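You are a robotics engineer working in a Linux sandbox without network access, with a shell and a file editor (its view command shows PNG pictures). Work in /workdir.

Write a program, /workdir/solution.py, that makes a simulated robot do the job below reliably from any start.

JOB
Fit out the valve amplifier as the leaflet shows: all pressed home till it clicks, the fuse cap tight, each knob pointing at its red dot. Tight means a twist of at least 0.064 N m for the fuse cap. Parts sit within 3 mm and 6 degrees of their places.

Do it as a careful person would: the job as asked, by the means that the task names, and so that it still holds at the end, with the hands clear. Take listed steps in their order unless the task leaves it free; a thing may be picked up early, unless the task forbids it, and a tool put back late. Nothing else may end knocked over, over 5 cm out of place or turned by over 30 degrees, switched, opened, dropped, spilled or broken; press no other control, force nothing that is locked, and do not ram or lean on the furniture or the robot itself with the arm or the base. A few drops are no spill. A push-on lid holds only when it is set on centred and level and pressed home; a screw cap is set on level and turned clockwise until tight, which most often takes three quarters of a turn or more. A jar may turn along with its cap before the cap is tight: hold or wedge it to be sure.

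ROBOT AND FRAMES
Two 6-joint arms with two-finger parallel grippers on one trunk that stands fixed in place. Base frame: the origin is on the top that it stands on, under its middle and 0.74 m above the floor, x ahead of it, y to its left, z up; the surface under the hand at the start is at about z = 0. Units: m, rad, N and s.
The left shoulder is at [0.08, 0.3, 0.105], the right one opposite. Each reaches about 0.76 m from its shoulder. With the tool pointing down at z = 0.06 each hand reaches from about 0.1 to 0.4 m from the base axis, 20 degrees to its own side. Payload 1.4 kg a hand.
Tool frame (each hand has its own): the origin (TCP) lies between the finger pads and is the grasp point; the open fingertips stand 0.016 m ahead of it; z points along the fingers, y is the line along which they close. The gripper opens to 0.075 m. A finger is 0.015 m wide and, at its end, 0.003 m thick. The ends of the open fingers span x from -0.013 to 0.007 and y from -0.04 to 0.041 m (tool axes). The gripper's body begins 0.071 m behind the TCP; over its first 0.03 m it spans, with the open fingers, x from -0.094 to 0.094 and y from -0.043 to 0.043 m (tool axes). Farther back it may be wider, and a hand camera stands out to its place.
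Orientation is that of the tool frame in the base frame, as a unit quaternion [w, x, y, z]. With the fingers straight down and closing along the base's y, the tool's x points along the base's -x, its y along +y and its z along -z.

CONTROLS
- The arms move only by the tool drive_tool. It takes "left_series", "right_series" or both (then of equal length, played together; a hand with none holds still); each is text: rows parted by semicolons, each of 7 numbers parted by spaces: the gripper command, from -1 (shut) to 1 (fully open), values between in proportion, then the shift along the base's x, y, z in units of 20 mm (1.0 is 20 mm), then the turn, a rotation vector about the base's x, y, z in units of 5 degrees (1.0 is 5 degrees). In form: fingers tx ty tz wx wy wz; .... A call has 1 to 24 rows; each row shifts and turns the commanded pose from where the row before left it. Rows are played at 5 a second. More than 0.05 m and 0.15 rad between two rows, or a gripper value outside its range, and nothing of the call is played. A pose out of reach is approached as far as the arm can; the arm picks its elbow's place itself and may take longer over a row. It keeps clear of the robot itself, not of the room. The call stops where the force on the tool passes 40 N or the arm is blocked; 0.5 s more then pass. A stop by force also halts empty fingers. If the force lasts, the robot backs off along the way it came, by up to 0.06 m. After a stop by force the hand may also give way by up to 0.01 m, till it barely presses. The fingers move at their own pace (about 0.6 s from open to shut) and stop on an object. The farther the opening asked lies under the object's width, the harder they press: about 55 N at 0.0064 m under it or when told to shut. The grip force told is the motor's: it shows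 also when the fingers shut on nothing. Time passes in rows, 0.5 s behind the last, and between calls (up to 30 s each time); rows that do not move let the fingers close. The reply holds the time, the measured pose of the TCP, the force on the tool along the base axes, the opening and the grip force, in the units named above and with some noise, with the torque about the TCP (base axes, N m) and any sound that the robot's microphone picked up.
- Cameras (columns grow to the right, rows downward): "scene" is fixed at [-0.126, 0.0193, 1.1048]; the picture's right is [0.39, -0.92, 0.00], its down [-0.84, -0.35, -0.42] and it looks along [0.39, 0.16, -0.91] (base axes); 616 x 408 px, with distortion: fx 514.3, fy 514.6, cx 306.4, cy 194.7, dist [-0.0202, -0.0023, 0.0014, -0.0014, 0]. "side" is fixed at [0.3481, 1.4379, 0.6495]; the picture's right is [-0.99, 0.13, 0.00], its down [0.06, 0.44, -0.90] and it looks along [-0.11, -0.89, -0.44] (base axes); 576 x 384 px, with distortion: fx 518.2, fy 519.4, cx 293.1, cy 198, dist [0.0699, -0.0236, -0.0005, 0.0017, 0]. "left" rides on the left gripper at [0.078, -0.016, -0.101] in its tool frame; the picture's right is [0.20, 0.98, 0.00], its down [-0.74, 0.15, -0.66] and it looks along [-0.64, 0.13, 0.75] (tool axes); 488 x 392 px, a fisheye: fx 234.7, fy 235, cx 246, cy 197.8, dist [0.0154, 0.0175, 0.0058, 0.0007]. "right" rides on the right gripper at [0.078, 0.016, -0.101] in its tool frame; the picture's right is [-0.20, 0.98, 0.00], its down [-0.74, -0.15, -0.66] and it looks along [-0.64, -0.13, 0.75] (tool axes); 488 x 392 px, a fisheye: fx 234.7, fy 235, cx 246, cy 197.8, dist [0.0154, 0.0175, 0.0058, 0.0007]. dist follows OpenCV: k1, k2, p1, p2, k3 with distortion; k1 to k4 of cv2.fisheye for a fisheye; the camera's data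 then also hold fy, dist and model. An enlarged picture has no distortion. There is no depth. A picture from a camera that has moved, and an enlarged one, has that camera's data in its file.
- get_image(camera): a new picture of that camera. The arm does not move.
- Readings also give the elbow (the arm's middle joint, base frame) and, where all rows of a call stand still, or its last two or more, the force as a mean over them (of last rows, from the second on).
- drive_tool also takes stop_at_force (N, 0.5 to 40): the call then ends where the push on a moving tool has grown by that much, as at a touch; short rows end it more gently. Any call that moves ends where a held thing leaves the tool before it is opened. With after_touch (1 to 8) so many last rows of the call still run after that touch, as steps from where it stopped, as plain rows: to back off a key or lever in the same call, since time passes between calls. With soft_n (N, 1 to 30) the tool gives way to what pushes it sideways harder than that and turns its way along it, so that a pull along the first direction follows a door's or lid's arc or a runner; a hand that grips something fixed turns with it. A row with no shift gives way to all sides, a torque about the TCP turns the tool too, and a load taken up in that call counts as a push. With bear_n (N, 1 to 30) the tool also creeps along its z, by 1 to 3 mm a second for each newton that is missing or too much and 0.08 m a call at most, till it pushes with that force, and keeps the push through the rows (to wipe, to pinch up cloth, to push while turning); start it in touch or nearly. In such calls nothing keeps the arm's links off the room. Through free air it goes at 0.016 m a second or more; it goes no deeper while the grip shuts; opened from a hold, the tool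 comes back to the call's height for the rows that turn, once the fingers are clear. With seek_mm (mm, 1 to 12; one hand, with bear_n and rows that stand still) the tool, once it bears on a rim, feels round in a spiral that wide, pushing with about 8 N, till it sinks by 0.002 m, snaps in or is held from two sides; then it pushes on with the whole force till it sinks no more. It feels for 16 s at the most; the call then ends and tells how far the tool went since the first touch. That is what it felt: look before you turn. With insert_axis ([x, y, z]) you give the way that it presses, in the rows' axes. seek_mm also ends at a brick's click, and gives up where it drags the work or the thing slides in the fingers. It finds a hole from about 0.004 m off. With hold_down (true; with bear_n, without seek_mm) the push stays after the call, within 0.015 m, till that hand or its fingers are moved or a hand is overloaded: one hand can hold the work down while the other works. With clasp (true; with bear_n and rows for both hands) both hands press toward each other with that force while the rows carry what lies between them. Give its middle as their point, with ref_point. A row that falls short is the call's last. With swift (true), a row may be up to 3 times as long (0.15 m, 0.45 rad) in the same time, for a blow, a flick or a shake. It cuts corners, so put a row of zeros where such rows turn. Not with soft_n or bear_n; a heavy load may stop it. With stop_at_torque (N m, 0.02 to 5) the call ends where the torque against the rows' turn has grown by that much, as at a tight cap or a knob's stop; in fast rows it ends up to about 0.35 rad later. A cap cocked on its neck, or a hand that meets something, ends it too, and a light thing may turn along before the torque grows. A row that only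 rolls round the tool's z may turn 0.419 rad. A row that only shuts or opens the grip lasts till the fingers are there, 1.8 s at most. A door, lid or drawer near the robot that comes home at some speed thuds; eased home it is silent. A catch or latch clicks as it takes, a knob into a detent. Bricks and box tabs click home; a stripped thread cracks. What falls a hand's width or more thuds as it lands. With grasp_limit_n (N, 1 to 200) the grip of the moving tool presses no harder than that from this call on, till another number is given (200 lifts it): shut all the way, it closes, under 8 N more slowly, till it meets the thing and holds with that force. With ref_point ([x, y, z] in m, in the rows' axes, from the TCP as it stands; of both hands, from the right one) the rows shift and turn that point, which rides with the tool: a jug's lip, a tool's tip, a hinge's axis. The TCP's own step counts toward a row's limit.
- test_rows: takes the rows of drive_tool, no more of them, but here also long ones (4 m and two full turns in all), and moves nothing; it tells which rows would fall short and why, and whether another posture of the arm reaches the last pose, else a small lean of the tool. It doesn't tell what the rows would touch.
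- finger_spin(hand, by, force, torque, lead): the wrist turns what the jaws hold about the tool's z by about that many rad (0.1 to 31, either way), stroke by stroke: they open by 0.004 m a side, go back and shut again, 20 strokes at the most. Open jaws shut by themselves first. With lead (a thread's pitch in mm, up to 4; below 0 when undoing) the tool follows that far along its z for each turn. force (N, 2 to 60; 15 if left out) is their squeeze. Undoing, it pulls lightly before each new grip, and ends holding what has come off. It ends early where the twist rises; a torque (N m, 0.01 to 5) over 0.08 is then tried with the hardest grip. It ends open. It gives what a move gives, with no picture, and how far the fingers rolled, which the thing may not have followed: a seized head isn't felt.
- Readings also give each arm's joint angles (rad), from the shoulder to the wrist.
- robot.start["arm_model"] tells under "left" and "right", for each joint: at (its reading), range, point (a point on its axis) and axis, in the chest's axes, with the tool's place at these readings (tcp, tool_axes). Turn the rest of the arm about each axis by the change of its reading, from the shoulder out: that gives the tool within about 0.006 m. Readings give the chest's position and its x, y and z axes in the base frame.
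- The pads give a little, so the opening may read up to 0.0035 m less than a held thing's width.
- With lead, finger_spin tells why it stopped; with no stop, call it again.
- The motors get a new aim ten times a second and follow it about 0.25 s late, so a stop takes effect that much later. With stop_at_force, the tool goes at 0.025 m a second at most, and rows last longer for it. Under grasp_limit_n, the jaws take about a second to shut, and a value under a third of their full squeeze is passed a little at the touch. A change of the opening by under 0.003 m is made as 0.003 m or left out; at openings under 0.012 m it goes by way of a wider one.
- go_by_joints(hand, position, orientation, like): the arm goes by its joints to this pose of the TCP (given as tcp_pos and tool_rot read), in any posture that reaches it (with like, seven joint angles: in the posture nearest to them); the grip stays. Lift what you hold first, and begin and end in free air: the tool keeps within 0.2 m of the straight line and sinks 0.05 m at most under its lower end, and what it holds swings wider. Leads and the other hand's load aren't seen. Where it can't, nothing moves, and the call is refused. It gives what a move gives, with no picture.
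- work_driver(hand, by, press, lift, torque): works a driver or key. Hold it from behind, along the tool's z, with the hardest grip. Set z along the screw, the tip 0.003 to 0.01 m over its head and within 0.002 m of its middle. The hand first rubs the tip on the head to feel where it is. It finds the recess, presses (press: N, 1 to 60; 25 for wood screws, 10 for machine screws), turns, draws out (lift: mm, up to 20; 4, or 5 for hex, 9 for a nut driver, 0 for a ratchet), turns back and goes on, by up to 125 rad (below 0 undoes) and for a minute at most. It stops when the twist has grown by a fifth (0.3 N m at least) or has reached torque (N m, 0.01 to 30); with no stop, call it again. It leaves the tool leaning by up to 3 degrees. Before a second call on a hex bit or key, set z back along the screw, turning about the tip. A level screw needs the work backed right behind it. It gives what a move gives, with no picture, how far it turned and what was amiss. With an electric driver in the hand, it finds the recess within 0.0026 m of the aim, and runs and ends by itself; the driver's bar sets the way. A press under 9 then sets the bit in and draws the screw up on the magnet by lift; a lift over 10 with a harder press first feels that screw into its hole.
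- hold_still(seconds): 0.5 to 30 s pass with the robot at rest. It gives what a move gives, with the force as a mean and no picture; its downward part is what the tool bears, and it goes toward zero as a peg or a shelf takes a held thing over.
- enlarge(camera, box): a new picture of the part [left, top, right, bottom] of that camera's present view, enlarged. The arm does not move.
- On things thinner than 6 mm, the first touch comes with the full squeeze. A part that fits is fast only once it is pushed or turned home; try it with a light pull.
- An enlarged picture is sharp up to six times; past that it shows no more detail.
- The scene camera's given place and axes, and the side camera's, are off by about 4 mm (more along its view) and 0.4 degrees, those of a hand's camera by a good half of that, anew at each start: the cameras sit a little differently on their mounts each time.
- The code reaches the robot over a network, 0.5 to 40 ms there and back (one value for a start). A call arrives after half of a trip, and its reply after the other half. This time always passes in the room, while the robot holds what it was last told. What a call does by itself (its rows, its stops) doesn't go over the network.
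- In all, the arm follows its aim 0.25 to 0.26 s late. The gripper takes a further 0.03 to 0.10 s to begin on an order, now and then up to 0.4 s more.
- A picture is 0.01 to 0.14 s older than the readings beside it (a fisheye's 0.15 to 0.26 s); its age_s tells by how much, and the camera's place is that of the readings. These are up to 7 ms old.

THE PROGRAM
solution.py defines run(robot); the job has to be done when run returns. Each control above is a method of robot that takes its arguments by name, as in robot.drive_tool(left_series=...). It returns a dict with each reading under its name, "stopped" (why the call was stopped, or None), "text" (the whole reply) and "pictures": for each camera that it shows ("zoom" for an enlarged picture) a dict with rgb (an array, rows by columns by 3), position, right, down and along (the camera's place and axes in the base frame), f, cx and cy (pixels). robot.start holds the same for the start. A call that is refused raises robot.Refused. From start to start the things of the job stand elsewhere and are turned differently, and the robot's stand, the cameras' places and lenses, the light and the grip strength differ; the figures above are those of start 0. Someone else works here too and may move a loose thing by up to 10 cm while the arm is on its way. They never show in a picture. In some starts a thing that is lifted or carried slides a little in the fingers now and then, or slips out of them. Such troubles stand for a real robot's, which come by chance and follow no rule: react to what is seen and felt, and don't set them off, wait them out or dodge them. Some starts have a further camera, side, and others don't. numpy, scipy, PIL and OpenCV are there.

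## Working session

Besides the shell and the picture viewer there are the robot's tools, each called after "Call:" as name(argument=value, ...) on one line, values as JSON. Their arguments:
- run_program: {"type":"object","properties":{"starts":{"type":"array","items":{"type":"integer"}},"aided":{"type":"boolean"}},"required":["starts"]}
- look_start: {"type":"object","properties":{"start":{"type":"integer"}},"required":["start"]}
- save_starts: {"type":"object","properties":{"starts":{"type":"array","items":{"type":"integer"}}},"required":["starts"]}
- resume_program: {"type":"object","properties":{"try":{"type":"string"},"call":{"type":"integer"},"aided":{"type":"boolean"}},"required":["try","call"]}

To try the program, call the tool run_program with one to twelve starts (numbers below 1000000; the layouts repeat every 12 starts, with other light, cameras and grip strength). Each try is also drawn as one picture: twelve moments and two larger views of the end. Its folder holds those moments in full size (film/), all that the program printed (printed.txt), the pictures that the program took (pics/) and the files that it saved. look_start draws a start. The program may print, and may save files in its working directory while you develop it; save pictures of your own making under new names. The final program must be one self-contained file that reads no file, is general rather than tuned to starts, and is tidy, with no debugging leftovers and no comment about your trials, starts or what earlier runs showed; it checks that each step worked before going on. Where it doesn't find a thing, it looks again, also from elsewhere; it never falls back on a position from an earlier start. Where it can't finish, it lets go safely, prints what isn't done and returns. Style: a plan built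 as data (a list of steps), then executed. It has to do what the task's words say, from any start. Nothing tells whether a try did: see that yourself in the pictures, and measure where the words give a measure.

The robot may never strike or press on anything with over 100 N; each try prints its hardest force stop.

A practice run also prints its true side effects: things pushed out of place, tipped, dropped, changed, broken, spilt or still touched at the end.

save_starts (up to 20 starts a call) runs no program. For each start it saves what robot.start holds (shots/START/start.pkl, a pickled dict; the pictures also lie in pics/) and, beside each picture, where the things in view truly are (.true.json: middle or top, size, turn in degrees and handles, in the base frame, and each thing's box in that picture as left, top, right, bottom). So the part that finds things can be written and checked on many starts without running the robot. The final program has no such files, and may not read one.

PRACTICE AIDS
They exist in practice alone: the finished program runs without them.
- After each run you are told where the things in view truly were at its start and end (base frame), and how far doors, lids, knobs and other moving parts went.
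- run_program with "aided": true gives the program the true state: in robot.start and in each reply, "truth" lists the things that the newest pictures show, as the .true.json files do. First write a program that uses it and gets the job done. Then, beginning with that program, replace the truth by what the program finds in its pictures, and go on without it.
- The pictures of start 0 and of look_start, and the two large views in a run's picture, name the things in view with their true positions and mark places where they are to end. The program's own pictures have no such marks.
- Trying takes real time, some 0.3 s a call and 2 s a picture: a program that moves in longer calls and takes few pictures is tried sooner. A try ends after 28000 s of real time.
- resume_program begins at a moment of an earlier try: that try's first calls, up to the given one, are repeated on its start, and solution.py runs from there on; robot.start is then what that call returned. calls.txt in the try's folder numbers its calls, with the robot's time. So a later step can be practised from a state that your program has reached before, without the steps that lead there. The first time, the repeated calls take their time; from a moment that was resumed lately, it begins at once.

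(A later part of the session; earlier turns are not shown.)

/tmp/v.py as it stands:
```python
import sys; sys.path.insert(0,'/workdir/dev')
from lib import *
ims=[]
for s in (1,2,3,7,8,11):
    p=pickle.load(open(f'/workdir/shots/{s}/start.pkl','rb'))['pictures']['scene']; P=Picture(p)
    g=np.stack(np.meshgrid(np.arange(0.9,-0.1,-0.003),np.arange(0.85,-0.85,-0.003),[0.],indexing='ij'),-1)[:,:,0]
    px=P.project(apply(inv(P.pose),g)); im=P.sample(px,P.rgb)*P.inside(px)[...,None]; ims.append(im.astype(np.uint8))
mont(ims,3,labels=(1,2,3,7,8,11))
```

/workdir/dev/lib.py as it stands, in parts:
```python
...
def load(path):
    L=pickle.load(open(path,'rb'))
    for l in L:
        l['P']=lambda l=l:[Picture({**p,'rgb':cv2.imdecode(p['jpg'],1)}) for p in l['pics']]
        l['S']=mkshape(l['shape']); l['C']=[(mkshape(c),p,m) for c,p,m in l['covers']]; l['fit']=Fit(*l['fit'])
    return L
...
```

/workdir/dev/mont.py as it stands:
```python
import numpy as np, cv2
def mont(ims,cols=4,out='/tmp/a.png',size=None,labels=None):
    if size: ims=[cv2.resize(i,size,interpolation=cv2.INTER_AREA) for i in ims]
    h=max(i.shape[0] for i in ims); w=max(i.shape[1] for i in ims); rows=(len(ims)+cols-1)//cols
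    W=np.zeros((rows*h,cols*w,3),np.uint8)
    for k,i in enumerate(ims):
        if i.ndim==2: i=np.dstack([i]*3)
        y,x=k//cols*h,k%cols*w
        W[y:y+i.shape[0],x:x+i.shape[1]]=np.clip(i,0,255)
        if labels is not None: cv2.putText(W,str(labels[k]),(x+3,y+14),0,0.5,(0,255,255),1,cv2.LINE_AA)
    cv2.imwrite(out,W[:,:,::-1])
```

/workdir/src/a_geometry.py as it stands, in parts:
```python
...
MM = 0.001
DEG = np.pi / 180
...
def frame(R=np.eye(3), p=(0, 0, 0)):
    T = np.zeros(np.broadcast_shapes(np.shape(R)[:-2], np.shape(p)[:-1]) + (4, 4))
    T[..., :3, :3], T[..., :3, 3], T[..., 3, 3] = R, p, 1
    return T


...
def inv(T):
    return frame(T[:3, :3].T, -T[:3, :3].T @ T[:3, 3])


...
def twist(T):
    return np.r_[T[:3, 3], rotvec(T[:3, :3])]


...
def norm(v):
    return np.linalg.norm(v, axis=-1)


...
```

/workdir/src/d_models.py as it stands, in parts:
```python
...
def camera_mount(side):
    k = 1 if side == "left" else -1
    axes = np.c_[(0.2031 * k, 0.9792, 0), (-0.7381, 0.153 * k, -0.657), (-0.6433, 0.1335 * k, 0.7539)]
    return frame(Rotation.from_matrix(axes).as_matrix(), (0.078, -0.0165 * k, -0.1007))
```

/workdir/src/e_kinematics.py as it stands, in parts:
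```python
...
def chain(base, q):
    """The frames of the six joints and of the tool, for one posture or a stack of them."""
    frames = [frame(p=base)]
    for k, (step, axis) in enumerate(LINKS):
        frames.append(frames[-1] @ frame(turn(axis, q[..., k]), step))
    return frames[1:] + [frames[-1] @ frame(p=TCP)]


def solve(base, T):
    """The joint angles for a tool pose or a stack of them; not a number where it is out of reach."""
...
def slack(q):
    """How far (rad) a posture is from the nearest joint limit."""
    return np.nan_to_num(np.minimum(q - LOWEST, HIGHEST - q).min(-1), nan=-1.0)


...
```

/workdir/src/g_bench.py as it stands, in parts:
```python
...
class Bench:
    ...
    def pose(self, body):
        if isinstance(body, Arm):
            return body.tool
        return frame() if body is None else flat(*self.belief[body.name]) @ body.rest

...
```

View /tmp/a.png

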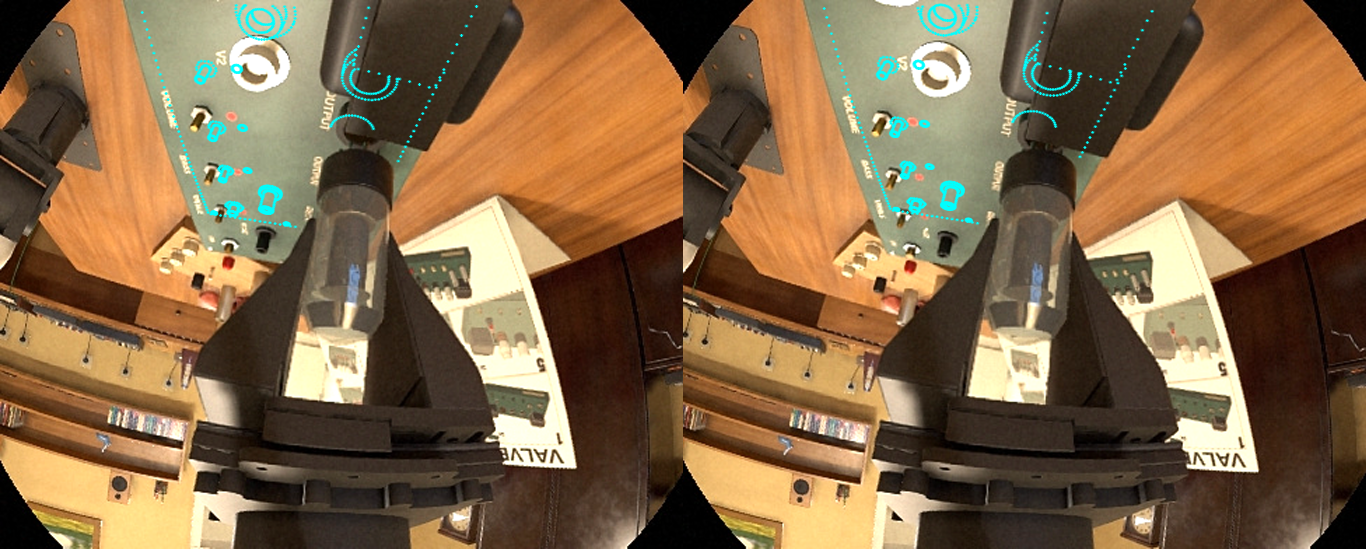

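```bash
cd /workdir/dev && python v.py ../runs/024_start57 200 345 | grep -v "push\|sight output\|watch output" | cut -c1-140 | head -60; cat > s8.py <<'E'
from lib import *
L=load('/workdir/runs/024_start57/log.pkl')
for i in (83,85,87,89,91):
    P=L[i]['P']()[0]; T=P.pose@inv(camera_mount('left')); print(i,L[i]['n'],T[:3,3],solve(np.array([0.06,0.3,0.105]),T))
E
python s8.py
```

```text
 fit#60 sight chassis @201 share 0.66 n 768 step [ 0.4 -0.3 -0.4] [-0.1 -0.1 0.1]
 fit#61 gauge output valve @201 share 0.54 n 678 step [-0.5 0.1 1.4] [-1. -0.1 -0. ]
 gauge(right, output valve) -> 1 [-0.5 0.1 1.4] [-1. -0.1 -0. ]
 inspect -> TRUE [-0.5 1. ] z -1 tilt 1 yaw -105
carry_out(left output valve) @201 t 246 cpu 50
 choose() -> [left output valve cost 8.1 lean 55 on valve block]
 take @203 t 246 cpu 51
 fit#62 sight valve block @210 share 0.61 n 1008 step [ 0.3 -1. 1.3] [0.3 0.2 0.1]
 choose() -> [left output valve cost 9.1 lean 55 on valve block]
 fit#64 sight valve block @216 share 0.70 n 781 step [-0.4 -0.4 -0.1] [0.1 0.2 0.2]
 fit#66 sight valve block @223 share 0.69 n 683 step [-0.5 1.1 0.7] [0.1 0. 0.2]
 fit#68 sight valve block @230 share 0.79 n 360 step [-0.4 0.5 0.7] [ 0.2 -0.2 0.2]
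 put_down(output valve) @235 t 280 cpu 54
 choose() -> [left output valve cost 1.5 lean 55 on valve block]
 fit#70 sight valve block @240 share 0.67 n 652 step [5.1 2.1 3.6] [ 0.5 -0.8 0.6]
 watch -> [-3.2 6. 85.1] tilt [1.7 1.9] yaw 59.4 inhand [-0.4 0.1 -0.3] [-0. 1.5 0. ] w 28.7
 choose() -> [left output valve cost 1.5 lean 57 on valve block]
 fit#73 sight valve block @245 share 0.67 n 1201 step [ 0.5 -0.1 -0.1] [ 0.1 -0.1 0.1]
 watch -> [ 1.4 0.4 24.5] tilt [-0. -0.2] yaw 60.0 inhand [-0. -0.1 0. ] [ 0.1 -0.2 0. ] w 28.7
 fit#76 sight valve block @252 share 0.67 n 1234 step [0.1 0.9 0.1] [-0. -0.1 0.1]
 watch -> [-1.2 -0. 14.9] tilt [ 0. -0.1] yaw 59.7 inhand [ 0. -0.1 0. ] [ 0.1 -0.4 0. ] w 28.7
 choose() -> [right output valve cost 1.4 lean 20 on chassis]
 take @267 t 310 cpu 56
 fit#79 sight valve block @274 share 0.54 n 867 step [ 2.3 2.6 -0.2] [ 0.1 -0.2 -0.1]
 choose() -> [left output valve cost 1.7 lean 30 on chassis]
 choose() -> [left output valve cost 1.7 lean 30 on chassis]
 take @274 t 329 cpu 57
 fit#81 sight valve block @281 share 0.61 n 954 step [ 5. 3.4 -0.5] [ 0.4 -0.5 -0.1]
 choose() -> [left output valve cost 1.7 lean 30 on chassis]
 fit#83 sight valve block @285 share 0.60 n 841 step [ 1.2 1.6 -0.1] [ 0.3 -0.2 0.1]
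 fit#85 sight valve block @292 share 0.63 n 786 step [ 0.4 0.9 -0.3] [-0.1 -0.3 0.1]
 fit#87 sight valve block @299 share 0.69 n 426 step [1.9 0.6 0. ] [ 0.2 -0.3 -0.2]
 fit(output valve, left output valve) @306 t 367 cpu 59
 choose() -> [left output valve cost 0.4 lean 30 on chassis]
 fit#89 sight chassis @310 share 0.13 n 1250 step [-1.9 -7.2 2.7] [-0.6 -0.4 -1.1]
left output valve: the chassis is not where it was
 back_off() @310 t 373 cpu 60
 look_over(chassis) @312 t 375 cpu 60
 vantage([ 0.29 -0.22 0.06]) -> right
 fit#90 sight chassis @318 share 0.68 n 1179 step [-2.4 0.4 1.1] [0.4 0.2 0.4]
 fit(output valve, left output valve) @318 t 395 cpu 61
 choose() -> [left output valve cost 0.5 lean 30 on chassis]
 fit#91 sight chassis @325 share 0.12 n 1276 step [ 5.2 -7. 4.6] [-1. -1.6 -1. ]
left output valve: the chassis is not where it was
 back_off() @325 t 414 cpu 61
 look_over(chassis) @327 t 417 cpu 61
 vantage([ 0.29 -0.22 0.06]) -> right
 fit#92 sight chassis @333 share 0.69 n 1172 step [-0.8 0.1 0.8] [0.2 0.2 0.1]
 put_down(output valve) @333 t 437 cpu 62
 choose() -> [left output valve cost 1.6 lean 30 on valve block]
 fit#93 sight valve block @339 share 0.60 n 1038 step [ 2.9 1.2 -1. ] [ 0.2 -0.5 0.1]
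 watch -> [-2.5 2.3 85. ] tilt [0.6 0.4] yaw -14.6 inhand [ 0.7 0.5 -0.2] [-0. 0.1 -0. ] w 28.4
 choose() -> [left output valve cost 1.6 lean 30 on valve block]
 fit#96 sight valve block @343 share 0.60 n 1104 step [ 0.3 1. -0.3] [-0.1 -0. 0. ]
 watch -> [ 0.4 0.4 27. ] tilt [-0.6 -0.5] yaw -15.2 inhand [-0.1 -0.1 0.3] [ 0.3 -0.4 -0. ] w 28.4
83 285 [0.1701 0.0642 0.1412] [-1.1133 -0.4533  2.1857  0.7876  0.01   -0.0842]
85 292 [0.1729 0.0639 0.1308] [-1.1056 -0.4496  2.2249  0.7445  0.0095 -0.0779]
87 299 [0.1713 0.0651 0.0769] [-1.1038 -0.4295  2.4239  0.5371  0.0166 -0.0823]
89 310 [ 0.3093 -0.1703  0.1936] [-1.0452  0.8575  0.3781  1.3004  0.1698  0.1816]
91 325 [ 0.3112 -0.1701  0.1962] [-1.0422  0.8585  0.3677  1.3018  0.1697  0.1838]
```

```bash
cd /workdir/dev && cat > s9.py <<'E'
from lib import *
rows=[]
for s in (48,49,50,52,53,54,55,56,57,58,59):
    L=pickle.load(open(f'/workdir/runs/024_start{s}/log.pkl','rb'))
    for i,l in enumerate(L):
        if l['who']=='sight' and l['fit'][2]>0.4 and len(l['shape']['hulls'])>0 and l['n']>60:
            p=l['pics'][-1] if l['pics'][-1].get('model')=='fisheye' else l['pics'][0]
            if p.get('model')!='fisheye': continue
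            E=frame(Rotation.from_matrix(np.c_[p['right'],p['down'],p['along']]).as_matrix(),p['position'])
            best=None
            for side,sg in (('left',1),('right',-1)):
                T=E@inv(camera_mount(side)); q=solve(np.array([0.06,0.3*sg,0.105]),T)
                if np.isfinite(q).all():
                    res=norm(chain(np.array([0.06,0.3*sg,0.105]),q)[-1][:3,3]-T[:3,3])+ (slack(q)<-0.1)
                    d=norm(T[:2,3]-(0.06,0.3*sg))+res
                    if best is None or d<best[0]: best=(d,side,q)
            st=twist(inv(l['prior'])@l['fit'][0]); m=np.sqrt(st@np.linalg.solve(l['spread'],st))
            if best: rows.append((s,i,best[1],best[2],m,st))
M=np.array([r[4] for r in rows]); Q=np.array([r[3] for r in rows]); print(len(M),np.percentile(M,[50,90,99,100]))
for lo,hi in ((0,.6),(.6,.9),(.9,1.3),(1.3,1.8),(1.8,2.2),(2.2,3)):
    k=(Q[:,2]>lo)&(Q[:,2]<=hi); print(lo,hi,k.sum(),np.percentile(M[k],[50,90,100]).round(1) if k.any() else '')
for r in sorted(rows,key=lambda r:-r[4])[:10]+sorted(rows,key=lambda r:r[3][2])[:8]: print(r[0],r[1],r[2],r[3].round(2),round(r[4],1),(r[5][:3]/MM).round(1),(r[5][3:]/DEG).round(1))
E
python s9.py
```

```text
1328 [0.8522 1.5826 2.3278 3.0584]
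0 0.6 9 [1.2 1.8 2.3]
0.6 0.9 15 [0.8 2.3 2.8]
0.9 1.3 97 [1.  1.6 2.3]
1.3 1.8 389 [0.8 1.5 3. ]
1.8 2.2 664 [0.9 1.6 3.1]
2.2 3 154 [0.8 1.4 2.4]
57 81 left [-1.08 -0.4   1.91  1.02  0.03 -0.06] 3.1 [ 5.   3.4 -0.5] [ 0.4 -0.5 -0.1]
54 79 left [ 1.22 -0.12  1.71  1.05  0.23  0.4 ] 3.0 [-2.   2.5 -0.6] [ 0.1  0.3 -0.8]
56 131 right [ 0.94  0.63  0.76  1.44 -0.28 -0.86] 2.8 [ 1.8  2.5 -0.1] [ 0.2 -0.2  0.1]
55 120 left [ 1.73 -0.29  2.17  1.36  0.51 -1.38] 2.8 [1.2 1.4 1.4] [ 0.1 -0.9 -0.4]
49 200 right [ 0.44  0.22  1.37  1.47 -0.04 -0.96] 2.6 [ 1.2  6.6 -2.5] [ 0.8 -0.6 -0.1]
56 149 right [ 0.35 -0.12  2.05  0.6   0.03  0.04] 2.5 [-1.2  0.6 -0.2] [0.1 0.  0.2]
53 176 right [0.74 0.35 1.46 1.4  0.37 1.35] 2.5 [ 0.7 -1.5  0.4] [-0.1 -0.  -0.2]
57 70 left [-1.52 -0.67  2.31  0.76 -0.7  -0.75] 2.4 [5.1 2.1 3.6] [ 0.5 -0.8  0.6]
56 93 left [-0.66  0.13  1.76  0.9   0.38  0.79] 2.4 [ 1.1  0.3 -0.3] [ 0.   0.  -0.2]
53 141 left [-0.96  0.8   0.46  1.51  0.19  0.57] 2.3 [ 3.6 -0.6  2.7] [-0.  -0.4  1.8]
49 217 left [-0.98  0.85  0.42  1.47  0.03  0.01] 1.4 [1.5 1.1 1.5] [-0.1 -0.3  0.2]
49 175 left [-0.97  0.82  0.45  1.48  0.04  0.02] 1.6 [6.  1.1 1.2] [ 0.  -0.3  0.3]
48 295 right [ 1.06  0.88  0.45  1.52 -0.47 -1.09] 1.7 [ 0.5 -2.3  2.5] [0.4 0.3 0. ]
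53 141 left [-0.96  0.8   0.46  1.51  0.19  0.57] 2.3 [ 3.6 -0.6  2.7] [-0.  -0.4  1.8]
54 327 right [1.3  0.81 0.5  1.31 0.15 0.33] 0.9 [-0.2  1.5 -0.8] [-0.2  0.1  0. ]
50 281 left [-1.33  0.94  0.54  1.53  0.11  0.86] 1.1 [0.6 0.1 0.7] [-0.2 -0.5  0. ]
52 155 left [-0.94  0.78  0.58  1.47  0.18  0.56] 0.6 [0.3 0.2 0.4] [-0.  -0.2 -0. ]
56 128 right [ 0.93  0.66  0.58  1.41 -0.28 -0.84] 1.2 [-2.7 -1.1  1.1] [-0.2  0.   0.6]
```

```bash
cd /workdir && wc -l src/*.py && cat src/a_geometry.py src/b_shape.py src/c_vision.py
```

```text
  117 src/a_geometry.py
  143 src/b_shape.py
  240 src/c_vision.py
  168 src/d_models.py
  133 src/e_kinematics.py
  175 src/f_arm.py
  183 src/g_bench.py
  498 src/h_job.py
  260 src/i_work.py
 1917 total
import itertools
import re
from collections import namedtuple

import cv2
import numpy as np
from scipy.optimize import least_squares
from scipy.spatial import ConvexHull
from scipy.spatial.transform import Rotation

MM = 0.001
DEG = np.pi / 180
UP = np.array([0.0, 0.0, 1.0])
YAWS = np.arange(24) * 15 * DEG


class Failure(Exception):
    """Something that did not work out."""


# ---------------------------------------------------------------- geometry

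def turn(axis, angle):
    """Rotation matrix (or a stack of them) about a coordinate axis."""
    c, s = np.cos(angle), np.sin(angle)
    i, j = (axis + 1) % 3, (axis + 2) % 3
    R = np.zeros(np.shape(angle) + (3, 3))
    R[..., axis, axis] = 1
    R[..., i, i], R[..., j, j], R[..., j, i], R[..., i, j] = c, c, s, -s
    return R


def frame(R=np.eye(3), p=(0, 0, 0)):
    T = np.zeros(np.broadcast_shapes(np.shape(R)[:-2], np.shape(p)[:-1]) + (4, 4))
    T[..., :3, :3], T[..., :3, 3], T[..., 3, 3] = R, p, 1
    return T


def shift(x, y, z):
    return frame(p=(x, y, z))


def above(pose, height):
    return shift(0, 0, height) @ pose


def flat(x, y, yaw, z=0.0):
    return frame(turn(2, yaw), (x, y, z))


def inv(T):
    return frame(T[:3, :3].T, -T[:3, :3].T @ T[:3, 3])


def apply(T, points):
    return np.asarray(points) @ T[:3, :3].T + T[:3, 3]


def rotvec(R):
    return Rotation.from_matrix(R).as_rotvec()


def rotmat(v):
    return Rotation.from_rotvec(v).as_matrix()


def nudge(d):
    """The small motion (shift, rotation vector) as a frame."""
    return frame(rotmat(d[3:6]), d[:3])


def twist(T):
    return np.r_[T[:3, 3], rotvec(T[:3, :3])]


def yaw_of(T):
    return np.arctan2(T[1, 0], T[0, 0])


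def tilt_of(T):
    return np.arccos(np.clip(T[2, 2], -1, 1))


def place_of(T):
    return np.r_[T[:2, 3], yaw_of(T)]


def wrap(angle):
    return (angle + np.pi) % (2 * np.pi) - np.pi


def norm(v):
    return np.linalg.norm(v, axis=-1)


def unit(v):
    return v / (norm(v)[..., None] + 1e-12)


def swing(a, b):
    """The least rotation that takes direction a to direction b."""
    axis = np.cross(a, b)
    return rotmat(unit(axis) * np.arctan2(norm(axis), a @ b))


def spread_of(millimetres, degrees):
    return np.diag(np.r_[np.array(millimetres) * MM, np.array(degrees) * DEG] ** 2)


def carry_spread(T):
    """Maps a small motion given in frame T to the same motion in T's parent."""
    R, A = T[:3, :3], np.zeros((6, 6))
    A[:3, :3] = A[3:, 3:] = R
    A[:3, 3:] = np.cross(T[:3, 3], R.T).T
    return A


# ---------------------------------------------------------------- shapes

class Shape:
    """A rigid thing: the edges that it shows and the solids that hide others. Built in mm."""

    def __init__(self):
        self.creases = np.zeros((0, 4, 3))
        self.convex = np.zeros(0, bool)
        self.walls = np.zeros((0, 6))
        self.tubes = np.zeros((0, 6))
        self.hulls = []

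    def crease(self, points, tangents, face_a, face_b, convex=True):
        new = np.stack(np.broadcast_arrays(points * MM, tangents, face_a, face_b), 1)
        self.creases = np.concatenate([self.creases, new])
        self.convex = np.r_[self.convex, np.full(len(new), convex)]
        return self

    def ring(self, x, y, r, z, face_a=(0, 1), face_b=(0, 1), convex=True):
        """A level circle between two faces, whose normals are given as (outward, upward)."""
        count = 24 if r < 6.1 else 48
        a = (np.arange(count) + 0.5) * 2 * np.pi / count
        out = np.c_[np.cos(a), np.sin(a), 0 * a]
        return self.crease(out * r + (x, y, z), np.cross(UP, out), out * face_a[0] + UP * face_a[1],
                           out * face_b[0] + UP * face_b[1], convex)

    def line(self, a, b, face_a=UP, face_b=UP, convex=True, step=4.0):
        a, b = np.array(a, float), np.array(b, float)
        count = max(2, round(norm(b - a) / step))
        along = (np.arange(count)[:, None] + 0.5) / count
        return self.crease(a + (b - a) * along, unit(b - a), np.array(face_a), np.array(face_b), convex)

    def lathe(self, x, y, profile, smooth=(), solid=True):
        """A turned body. The profile (r, z) runs up the outside, over the top and down any bore."""
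        profile = np.array(profile, float)
        steps = unit(np.diff(profile, axis=0))
        faces = np.c_[steps[:, 1], -steps[:, 0]]
        for k, (r, z) in enumerate(profile):
            if r > 0 and k not in smooth:
                a, b = faces[max(k - 1, 0)], faces[min(k, len(faces) - 1)]
                self.ring(x, y, r, z, a, b, a[0] * b[1] - a[1] * b[0] >= 0)
        bores = [(min(p[1], q[1]), p[0]) for p, q in zip(profile, profile[1:]) if q[1] < p[1]]
        bore = max([r for _, r in bores], default=-1)
        for p, q, face in zip(profile, profile[1:], faces):
            if q[1] > p[1]:
                count = max(1, round(norm(q - p) / 1.7))
                at = p + (q - p) * (np.arange(count)[:, None] + 0.5) / count
                new = np.c_[np.tile((x, y), (count, 1)) * MM, at * MM, np.tile(face, (count, 1))]
                self.walls = np.r_[self.walls, new]
                slices = np.linspace(p, q, int(abs(q[0] - p[0]) / 1.3) + 2) if solid else []
                for a, b in zip(slices, slices[1:]):
                    self.tubes = np.r_[self.tubes, np.array([[x, y, a[1], b[1], bore, min(a[0], b[0])]]) * MM]
        return self

    def hull(self, corners):
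        self.hulls.append(np.unique(ConvexHull(np.array(corners) * MM).equations.round(9), axis=0))
        return self

    def box(self, x0, x1, y0, y1, z0, z1):
        return self.hull(list(itertools.product((x0, x1), (y0, y1), (z0, z1))))

    def post(self, x, y, r, z0, z1):
        self.tubes = np.r_[self.tubes, np.array([[x, y, z0, z1, -1, r]]) * MM]
        return self

    def prism(self, outline, z0, z1, step=4.0, foot=True, solid=True):
        """An upright body over a convex outline that runs anticlockwise."""
        outline = np.array(outline, float)
        sides = np.cross(unit(np.c_[np.roll(outline, -1, 0) - outline, np.zeros(len(outline))]), UP)
        for k, (a, b) in enumerate(zip(outline, np.roll(outline, -1, 0))):
            self.line((*a, z1), (*b, z1), UP, sides[k], step=step)
            if foot:
                self.line((*a, z0), (*b, z0), sides[k], sides[k], step=step)
                self.line((*a, z0), (*a, z1), sides[k - 1], sides[k], step=step)
        return self.hull([(*p, z) for p in outline for z in (z0, z1)]) if solid else self

    def add(self, other, pose):
        """Takes in another shape that stands upright at pose."""
        creases = other.creases @ pose[:3, :3].T
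        creases[:, 0] += pose[:3, 3]
        walls, tubes = other.walls.copy(), other.tubes.copy()
        for rows, levels in ((walls, slice(3, 4)), (tubes, slice(2, 4))):
            rows[:, :2] = rows[:, :2] @ pose[:2, :2].T + pose[:2, 3]
            rows[:, levels] += pose[2, 3]
        self.creases, self.convex = np.concatenate([self.creases, creases]), np.r_[self.convex, other.convex]
        self.walls, self.tubes = np.r_[self.walls, walls], np.r_[self.tubes, tubes]
        self.hulls += [planes @ inv(pose) for planes in other.hulls]
        return self

    def gaps(self, points):
        """About how far each point lies outside each of the solids."""
        x, y, z0, z1, _, r = self.tubes.T[:, :, None]
        beside = np.hypot(points[:, 0] - x, points[:, 1] - y) - r
        beyond = np.maximum(z0 - points[:, 2], points[:, 2] - z1)
        gaps = [(planes[:, :3] @ points.T + planes[:, 3:]).max(0) for planes in self.hulls]
        return np.array([*gaps, *np.maximum(beside, beyond)])

    def edges(self, eye):
        """Edge points and tangents as seen from eye, and which of them face it."""
        points, tangents, face_a, face_b = self.creases.transpose(1, 0, 2)
        ray = unit(eye - points)
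        a, b = (ray * face_a).sum(1) > 0.03, (ray * face_b).sum(1) > 0.03
        found = [(points, tangents, np.where(self.convex, a | b, a & b))]
        x, y, r, z, out, up = self.walls.T
        cosine = (r - up * (eye[2] - z) / out) / np.hypot(eye[0] - x, eye[1] - y)
        for side in (-1, 1):
            angle = np.arctan2(eye[1] - y, eye[0] - x) + side * np.arccos(np.clip(cosine, -1, 1))
            c, s = np.cos(angle), np.sin(angle)
            points = np.c_[x + r * c, y + r * s, z]
            found.append((points, unit(np.cross(np.c_[out * c, out * s, up], points - eye)), abs(cosine) < 0.97))
        return [np.concatenate(column) for column in zip(*found)]

    def hides(self, points, eye, margin=-0.15 * MM):
        """Which points this shape, grown by margin, hides from eye."""
        ray = eye - points
        hidden = np.zeros(len(points), bool)
        if len(self.tubes):
            x, y, z0, z1, inner, outer = self.tubes.T[:, :, None]
            rise = np.where(abs(ray[:, 2]) < 1e-9, 1e-9, ray[:, 2])
            ta, tb = (z0 - margin - points[:, 2]) / rise, (z1 + margin - points[:, 2]) / rise
            first, last = np.maximum(np.minimum(ta, tb), 0), np.minimum(np.maximum(ta, tb), 1)
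            dx, dy = points[:, 0] - x, points[:, 1] - y
            nearest = -(dx * ray[:, 0] + dy * ray[:, 1]) / (ray[:, 0] ** 2 + ray[:, 1] ** 2 + 1e-12)
            near, start, end = (np.hypot(dx + t * ray[:, 0], dy + t * ray[:, 1])
                                for t in (np.clip(nearest, first, last), first, last))
            hidden |= ((last > first) & (near < outer + margin) & (np.maximum(start, end) > inner - margin)).any(0)
        for planes in self.hulls:
            gap = points @ planes[:, :3].T + planes[:, 3] - margin
            rate = ray @ planes[:, :3].T
            t = -gap / np.where(abs(rate) < 1e-12, 1e-12, rate)
            enter = np.where(rate <= -1e-12, t, 0).max(1).clip(0)
            hidden |= np.where(rate > -1e-12, t, 1).min(1).clip(None, 1) > enter
        return hidden


def rectangle(x0, x1, y0, y1):
    return [(x0, y0), (x1, y0), (x1, y1), (x0, y1)]


def polygon(x, y, r, corners, start):
    return [(x + r * np.cos(a), y + r * np.sin(a)) for a in start + np.arange(corners) * 2 * np.pi / corners]


# ---------------------------------------------------------------- pictures and edge fitting

class Picture:
    """A picture with its lens. Points are given in the camera's own frame."""

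    def __init__(self, data):
        self.data, self.rgb, self.maps = data, data["rgb"], {}
        self.height, self.width = self.rgb.shape[:2]
        self.fisheye = data.get("model") == "fisheye"
        axes = Rotation.from_matrix(np.c_[data["right"], data["down"], data["along"]]).as_matrix()
        self.pose = frame(axes, data["position"])
        red, green, blue = cv2.split(np.log(cv2.GaussianBlur(self.rgb.astype(np.float32), (0, 0), 0.6) + 25))
        chroma = [cv2.GaussianBlur(c, (0, 0), 0.7) for c in (2.0 * (red - green), 1.2 * (green - blue))]
        self.tones = cv2.merge([0.3 * red + 0.5 * green + 0.2 * blue] + chroma)

    def project(self, points):
        x, y, z = np.moveaxis(np.asarray(points), -1, 0)
        lens = self.data
        if self.fisheye:
            r = np.hypot(x, y) + 1e-12
            angle = np.arctan2(r, z)
            scale = angle * np.polyval([*lens["dist"][::-1], 1], angle ** 2) / r
            x, y = x * scale, y * scale
        else:
            x, y = x / np.maximum(z, 1e-4), y / np.maximum(z, 1e-4)
            if "dist" in lens:
                k1, k2, p1, p2, k3 = lens["dist"]
                r = np.minimum(x * x + y * y, 1.5)
                gain = np.polyval([k3, k2, k1, 1], r)
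                x, y = (x * gain + 2 * p1 * x * y + p2 * (r + 2 * x * x),
                        y * gain + 2 * p2 * x * y + p1 * (r + 2 * y * y))
        return np.stack([lens["cx"] + lens["f"] * x, lens["cy"] + lens.get("fy", lens["f"]) * y], -1) + PIXEL_ORIGIN

    def inside(self, pixels, border=3):
        u, v = np.moveaxis(pixels, -1, 0)
        good = (u > border) & (u < self.width - 1 - border) & (v > border) & (v < self.height - 1 - border)
        if self.fisheye:
            good &= np.hypot(u - self.data["cx"], v - self.data["cy"]) < 0.515 * self.width - border
        return good

    def sample(self, pixels, image=None):
        pixels = pixels.astype(np.float32)
        return cv2.remap(self.tones if image is None else image, pixels[..., 0], pixels[..., 1],
                         cv2.INTER_LINEAR, borderMode=cv2.BORDER_REPLICATE)

    def contrast(self, pixels, normals, offsets):
        """How much the picture changes across each edge, at each offset along its normal."""
        tangents = normals[:, ::-1] * (1, -1)
        at = pixels[:, None] + normals[:, None] * offsets[:, None]
        across = sum(self.sample(at + (0.75 * normals + k * tangents)[:, None])
                     - self.sample(at + (k * tangents - 0.75 * normals)[:, None]) for k in (-1.3, 0, 1.3))
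        return norm(across) / 3 * self.inside(at)


class Camera:
    def __init__(self, robot, name):
        self.robot, self.name = robot, name

    def wide(self):
        return Picture(self.robot.get_image(camera=self.name)["pictures"][self.name])

    def close_up(self, wide, points, widest=200):
        """An enlarged picture of the part of the view that holds these points (camera's frame)."""
        pixels = wide.project(points)
        low, high = pixels.min(0), pixels.max(0)
        half = np.clip((high - low).max() / 2 + 8, 40, widest / 2)
        middle = np.clip((low + high) / 2, half + 1, np.array([wide.width, wide.height]) - half - 1)
        box = [int(v) for v in (*middle - half, *middle + half)]
        return Picture(self.robot.enlarge(camera=self.name, box=box)["pictures"]["zoom"])


PIXEL_ORIGIN = -0.5
Edges = namedtuple("Edges", "picture index points pixels normals slope share")
Fit = namedtuple("Fit", "pose spread share count")


def visible_edges(picture, shape, pose, covers=()):
    """The shape's edges in a picture, with how far each moves (px) as the shape moves in its own frame."""
    eye = inv(pose)[:3, 3]
    points, tangents, facing = shape.edges(eye)
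    placed = apply(pose, points)
    shown = np.flatnonzero(facing)
    shown = shown[~shape.hides(points[shown], eye)]
    index = shown[picture.inside(picture.project(placed[shown])) & (placed[shown, 2] > 0.01)]
    for cover, cover_pose, margin in covers:
        back = inv(cover_pose)
        index = index[~cover.hides(apply(back, placed[index]), back[:3, 3], margin)]
    points, placed = points[index], placed[index]
    pixels = picture.project(placed)
    moves = np.stack([picture.project(placed + 1e-5 * axis) - pixels for axis in pose[:3, :3].T], 1) / 1e-5
    normals = unit(np.einsum("nk,nkj->nj", tangents[index], moves))[:, ::-1] * (1, -1)
    slope = np.einsum("nkj,nj->nk", moves, normals)
    return Edges(picture, index, points, pixels, normals, np.c_[slope, np.cross(points, slope)],
                 len(index) / max(len(shown), 1))


def edge_peaks(edges, reach, keep=4):
    """The strongest few changes along each edge's normal: their offsets and their clearness (0 to 1)."""
    offsets = np.arange(-reach - 1, reach + 1.01, 0.5)
    g = edges.picture.contrast(edges.pixels, edges.normals, offsets)
    left, mid, right = g[:, :-2], g[:, 1:-1], g[:, 2:]
    strength = np.where((mid > left) & (mid >= right) & (left > 0) & (right > 0), mid, 0)
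    where = offsets[1:-1] + 0.25 * (right - left) / np.maximum(2 * mid - left - right, 1e-9)
    best = np.argsort(-strength, 1)[:, :keep]
    strength = np.take_along_axis(strength, best, 1)
    return np.take_along_axis(where, best, 1), strength ** 2 / (strength ** 2 + 0.07 ** 2)


def settle(pictures, shape, pose, prior, spread, covers, widths):
    """Pulls a pose onto the nearest edges, narrowing the search through the widths (px of a plain picture)."""
    trust = np.linalg.inv(spread)
    share, count, known = 0.0, 0, trust
    for width in widths:
        parts = []
        for picture in pictures:
            edges = visible_edges(picture, shape, pose, covers)
            if len(edges.index):
                zoom = 1.0 if "dist" in picture.data else np.sqrt(max(picture.data["f"] / 235, 1))
                where, clear = edge_peaks(edges, np.ceil(2.5 * width * zoom + 1))
                parts.append((edges.slope / zoom, where / zoom, clear))
        if not parts:
            break
        slope, where, clear = (np.concatenate(column) for column in zip(*parts))
        off, step = twist(inv(prior) @ pose), np.zeros(6)
        for _ in range(4):
            miss = where - (slope @ step)[:, None]
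            likely = clear * np.exp(-0.5 * (miss / width) ** 2)
            weight = likely / (likely.sum(1, keepdims=True) + 0.25) / (2.0 * width) ** 2
            known = trust + slope.T @ (slope * weight.sum(1)[:, None])
            step = np.linalg.solve(known, slope.T @ (weight * where).sum(1) - trust @ off)
        pose = pose @ nudge(step)
        share, count = likely.max(1).mean(), len(slope)
    return Fit(pose, np.linalg.inv(known), share, count)


def match(maps, edges, pose, steps, most=350):
    """How well the edges of a shape at pose meet the picture's, after each small step of the shape."""
    way = np.round(np.arctan2(edges.normals[:, 1], edges.normals[:, 0]) / np.pi * 8).astype(int) % 8
    pick = np.sort(np.unique((edges.pixels / 1.5).astype(int) @ (8, 1 << 16) + way, return_index=True)[1])
    pick = pick[np.linspace(0, len(pick) - 1, min(len(pick), most)).astype(int)]
    points, pixels, picture = edges.points[pick], edges.pixels[pick], edges.picture
    moved = points + 1e-4 * np.concatenate([np.eye(3)[:, None] + 0 * points, np.cross(np.eye(3)[:, None], points)])
    moves = ((picture.project(apply(pose, moved)) - pixels) / 1e-4).astype(np.float32)
    steps, pixels = steps.astype(np.float32), pixels.astype(np.float32)
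    u = pixels[:, 0] + steps @ moves[..., 0]
    v = (pixels[:, 1] + steps @ moves[..., 1]).clip(0, picture.height - 1) + np.float32(way[pick] * picture.height)
    return cv2.remap(maps, u, v, cv2.INTER_NEAREST).mean(1)


def rough_poses(picture, shape, prior, spread, covers):
    """Searches the poses that the spread allows and gives the few whose edges match best."""
    edges = visible_edges(picture, shape, prior, covers)
    if len(edges.index) < 12:
        return [prior]
    root = np.linalg.cholesky(spread)
    _, size, ways = np.linalg.svd(edges.slope @ root / np.sqrt(len(edges.index)), full_matrices=False)
    grain = 1.3
    while np.prod(2 * np.floor(2.6 * size / grain) + 1) > 24000:
        grain *= 1.1
    if size[0] < 0.8:
        return [prior]
    grid = np.array(list(itertools.product(*[np.arange(-n, n + 1) * grain / max(s, 1e-9)
                                             for s, n in zip(size, np.floor(2.6 * size / grain))])))
    grid = grid[norm(grid) < 3.2]
    steps = grid @ ways @ root.T
    score = match(direction_maps(picture, grain), edges, prior, steps) * (1 - 0.015 * (grid ** 2).sum(1))
    found = []
    for _ in range(4):
        best = np.argmax(score)
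        found.append(prior @ nudge(steps[best]))
        score[norm((grid - grid[best]) * size) < 2.2 * grain] = -1
    return found


def direction_maps(picture, grain):
    """For eight directions, where the picture has an edge across that direction and not along it."""
    if grain in picture.maps:
        return picture.maps[grain]
    gx, gy = (cv2.Sobel(picture.tones, cv2.CV_32F, i, 1 - i, scale=0.19) for i in (1, 0))
    xx, xy, yy = (gx * gx).sum(2), (gx * gy).sum(2), (gy * gy).sum(2)
    valid = picture.inside(np.dstack(np.meshgrid(np.arange(picture.width), np.arange(picture.height))))
    maps = []
    for a in np.arange(8) * np.pi / 8:
        aligned = ((xx - yy) * np.cos(2 * a) + 2 * xy * np.sin(2 * a)) / (xx + yy + 0.07 ** 2)
        m = (valid * np.maximum(aligned, 0) ** 2).astype(np.float32)
        maps.append(cv2.GaussianBlur(m, (0, 0), 0.6 * grain) - 0.7 * cv2.GaussianBlur(m, (0, 0), 3 * grain + 2))
    return picture.maps.setdefault(grain, np.concatenate(maps))


def fit_shape(pictures, shape, prior, spread, covers=(), start=None):
    """The pose of a shape in the camera's frame. The spread is the prior's, in the shape's own frame."""
    starts = rough_poses(pictures[0], shape, prior, spread, covers) if start is None else [start]
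    tries = [settle(pictures[:1], shape, start, prior, spread, covers, (2.5, 1.6, 1.0, 0.8)) for start in starts]
    most = max(t.count for t in tries) + 1
    best = max(tries, key=lambda t: t.share * np.sqrt(t.count / most))
    return settle(pictures, shape, best.pose, prior, spread, covers, (1.0, 0.7, 0.5, 0.5))



def scan(picture, eye, shape, rest, area, yaws, grain):
    """Tries a resting shape all over an area (two corners) of the table. Gives rows of (score, x, y, yaw)."""
    maps, back, own = direction_maps(picture, grain), inv(eye), carry_spread(inv(rest))
    radius = norm(apply(rest, shape.creases[:, 0])[:, :2]).max()
    tile, found = 0.14 * norm(eye[:3, 3] - (*np.clip(eye[:2, 3], *area), rest[2, 3])), []
    for x, y in itertools.product(*[np.arange(low, high, tile) + tile / 2 for low, high in zip(*area)]):
        middle = apply(back, (x, y, rest[2, 3]))
        if middle[2] < 0.05 or not picture.inside(picture.project(middle), -radius * picture.data["f"] / middle[2] / 2):
            continue
        pace = grain * norm(middle) / picture.data["f"]
        across = np.linspace(-tile / 2, tile / 2, int(tile / pace) + 2)
        count = int(2 * np.pi / len(yaws) * radius / pace) + 1 if len(yaws) > 1 else 1
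        turns = ((np.arange(count) + 0.5) / count - 0.5) * 2 * np.pi / len(yaws)
        grid = np.stack(np.meshgrid(across, across, turns), -1).reshape(-1, 3)
        for yaw in yaws:
            pose = back @ flat(x, y, yaw) @ rest
            edges = visible_edges(picture, shape, pose)
            if len(edges.index) > 20:
                steps = np.c_[grid[:, :2] @ turn(2, yaw)[:2, :2], np.zeros((len(grid), 3)), grid[:, 2]] @ own.T
                score = match(maps, edges, pose, steps, 140) * np.sqrt(edges.share)
                found.append((score.max(), *(grid[np.argmax(score)] + (x, y, yaw))))
    return found


def likeness(picture, shape, pose, covers=()):
    """How clearly a picture shows the shape at this pose: near 0 for bare or cluttered ground."""
    edges = visible_edges(picture, shape, pose, covers)
    if len(edges.index) < 12:
        return 0.0
    grain = 1.0 if "dist" in picture.data else np.sqrt(max(picture.data["f"] / 235, 1))
    return match(direction_maps(picture, grain), edges, pose, np.zeros((1, 6)), 600)[0] * np.sqrt(edges.share)


def pointer_turn(picture, pose):
    """By how much a knob's dark pointer line is turned from where its pose has it."""
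    angles = np.arange(-180, 180) * DEG
    lines = np.array([[(x, y, 17.8) for y in np.linspace(3, 9, 13)] for x in (-2.3, -0.5, 0.5, 2.3)]) * MM
    points = apply(pose, np.einsum("aij,lpj->alpi", turn(2, angles), lines))
    tone = picture.sample(picture.project(points).reshape(len(angles), -1, 2))[..., 0].reshape(len(angles), 4, -1)
    return angles[np.argmax(np.minimum(tone[:, 0] - tone[:, 1], tone[:, 3] - tone[:, 2]).mean(1))]
```

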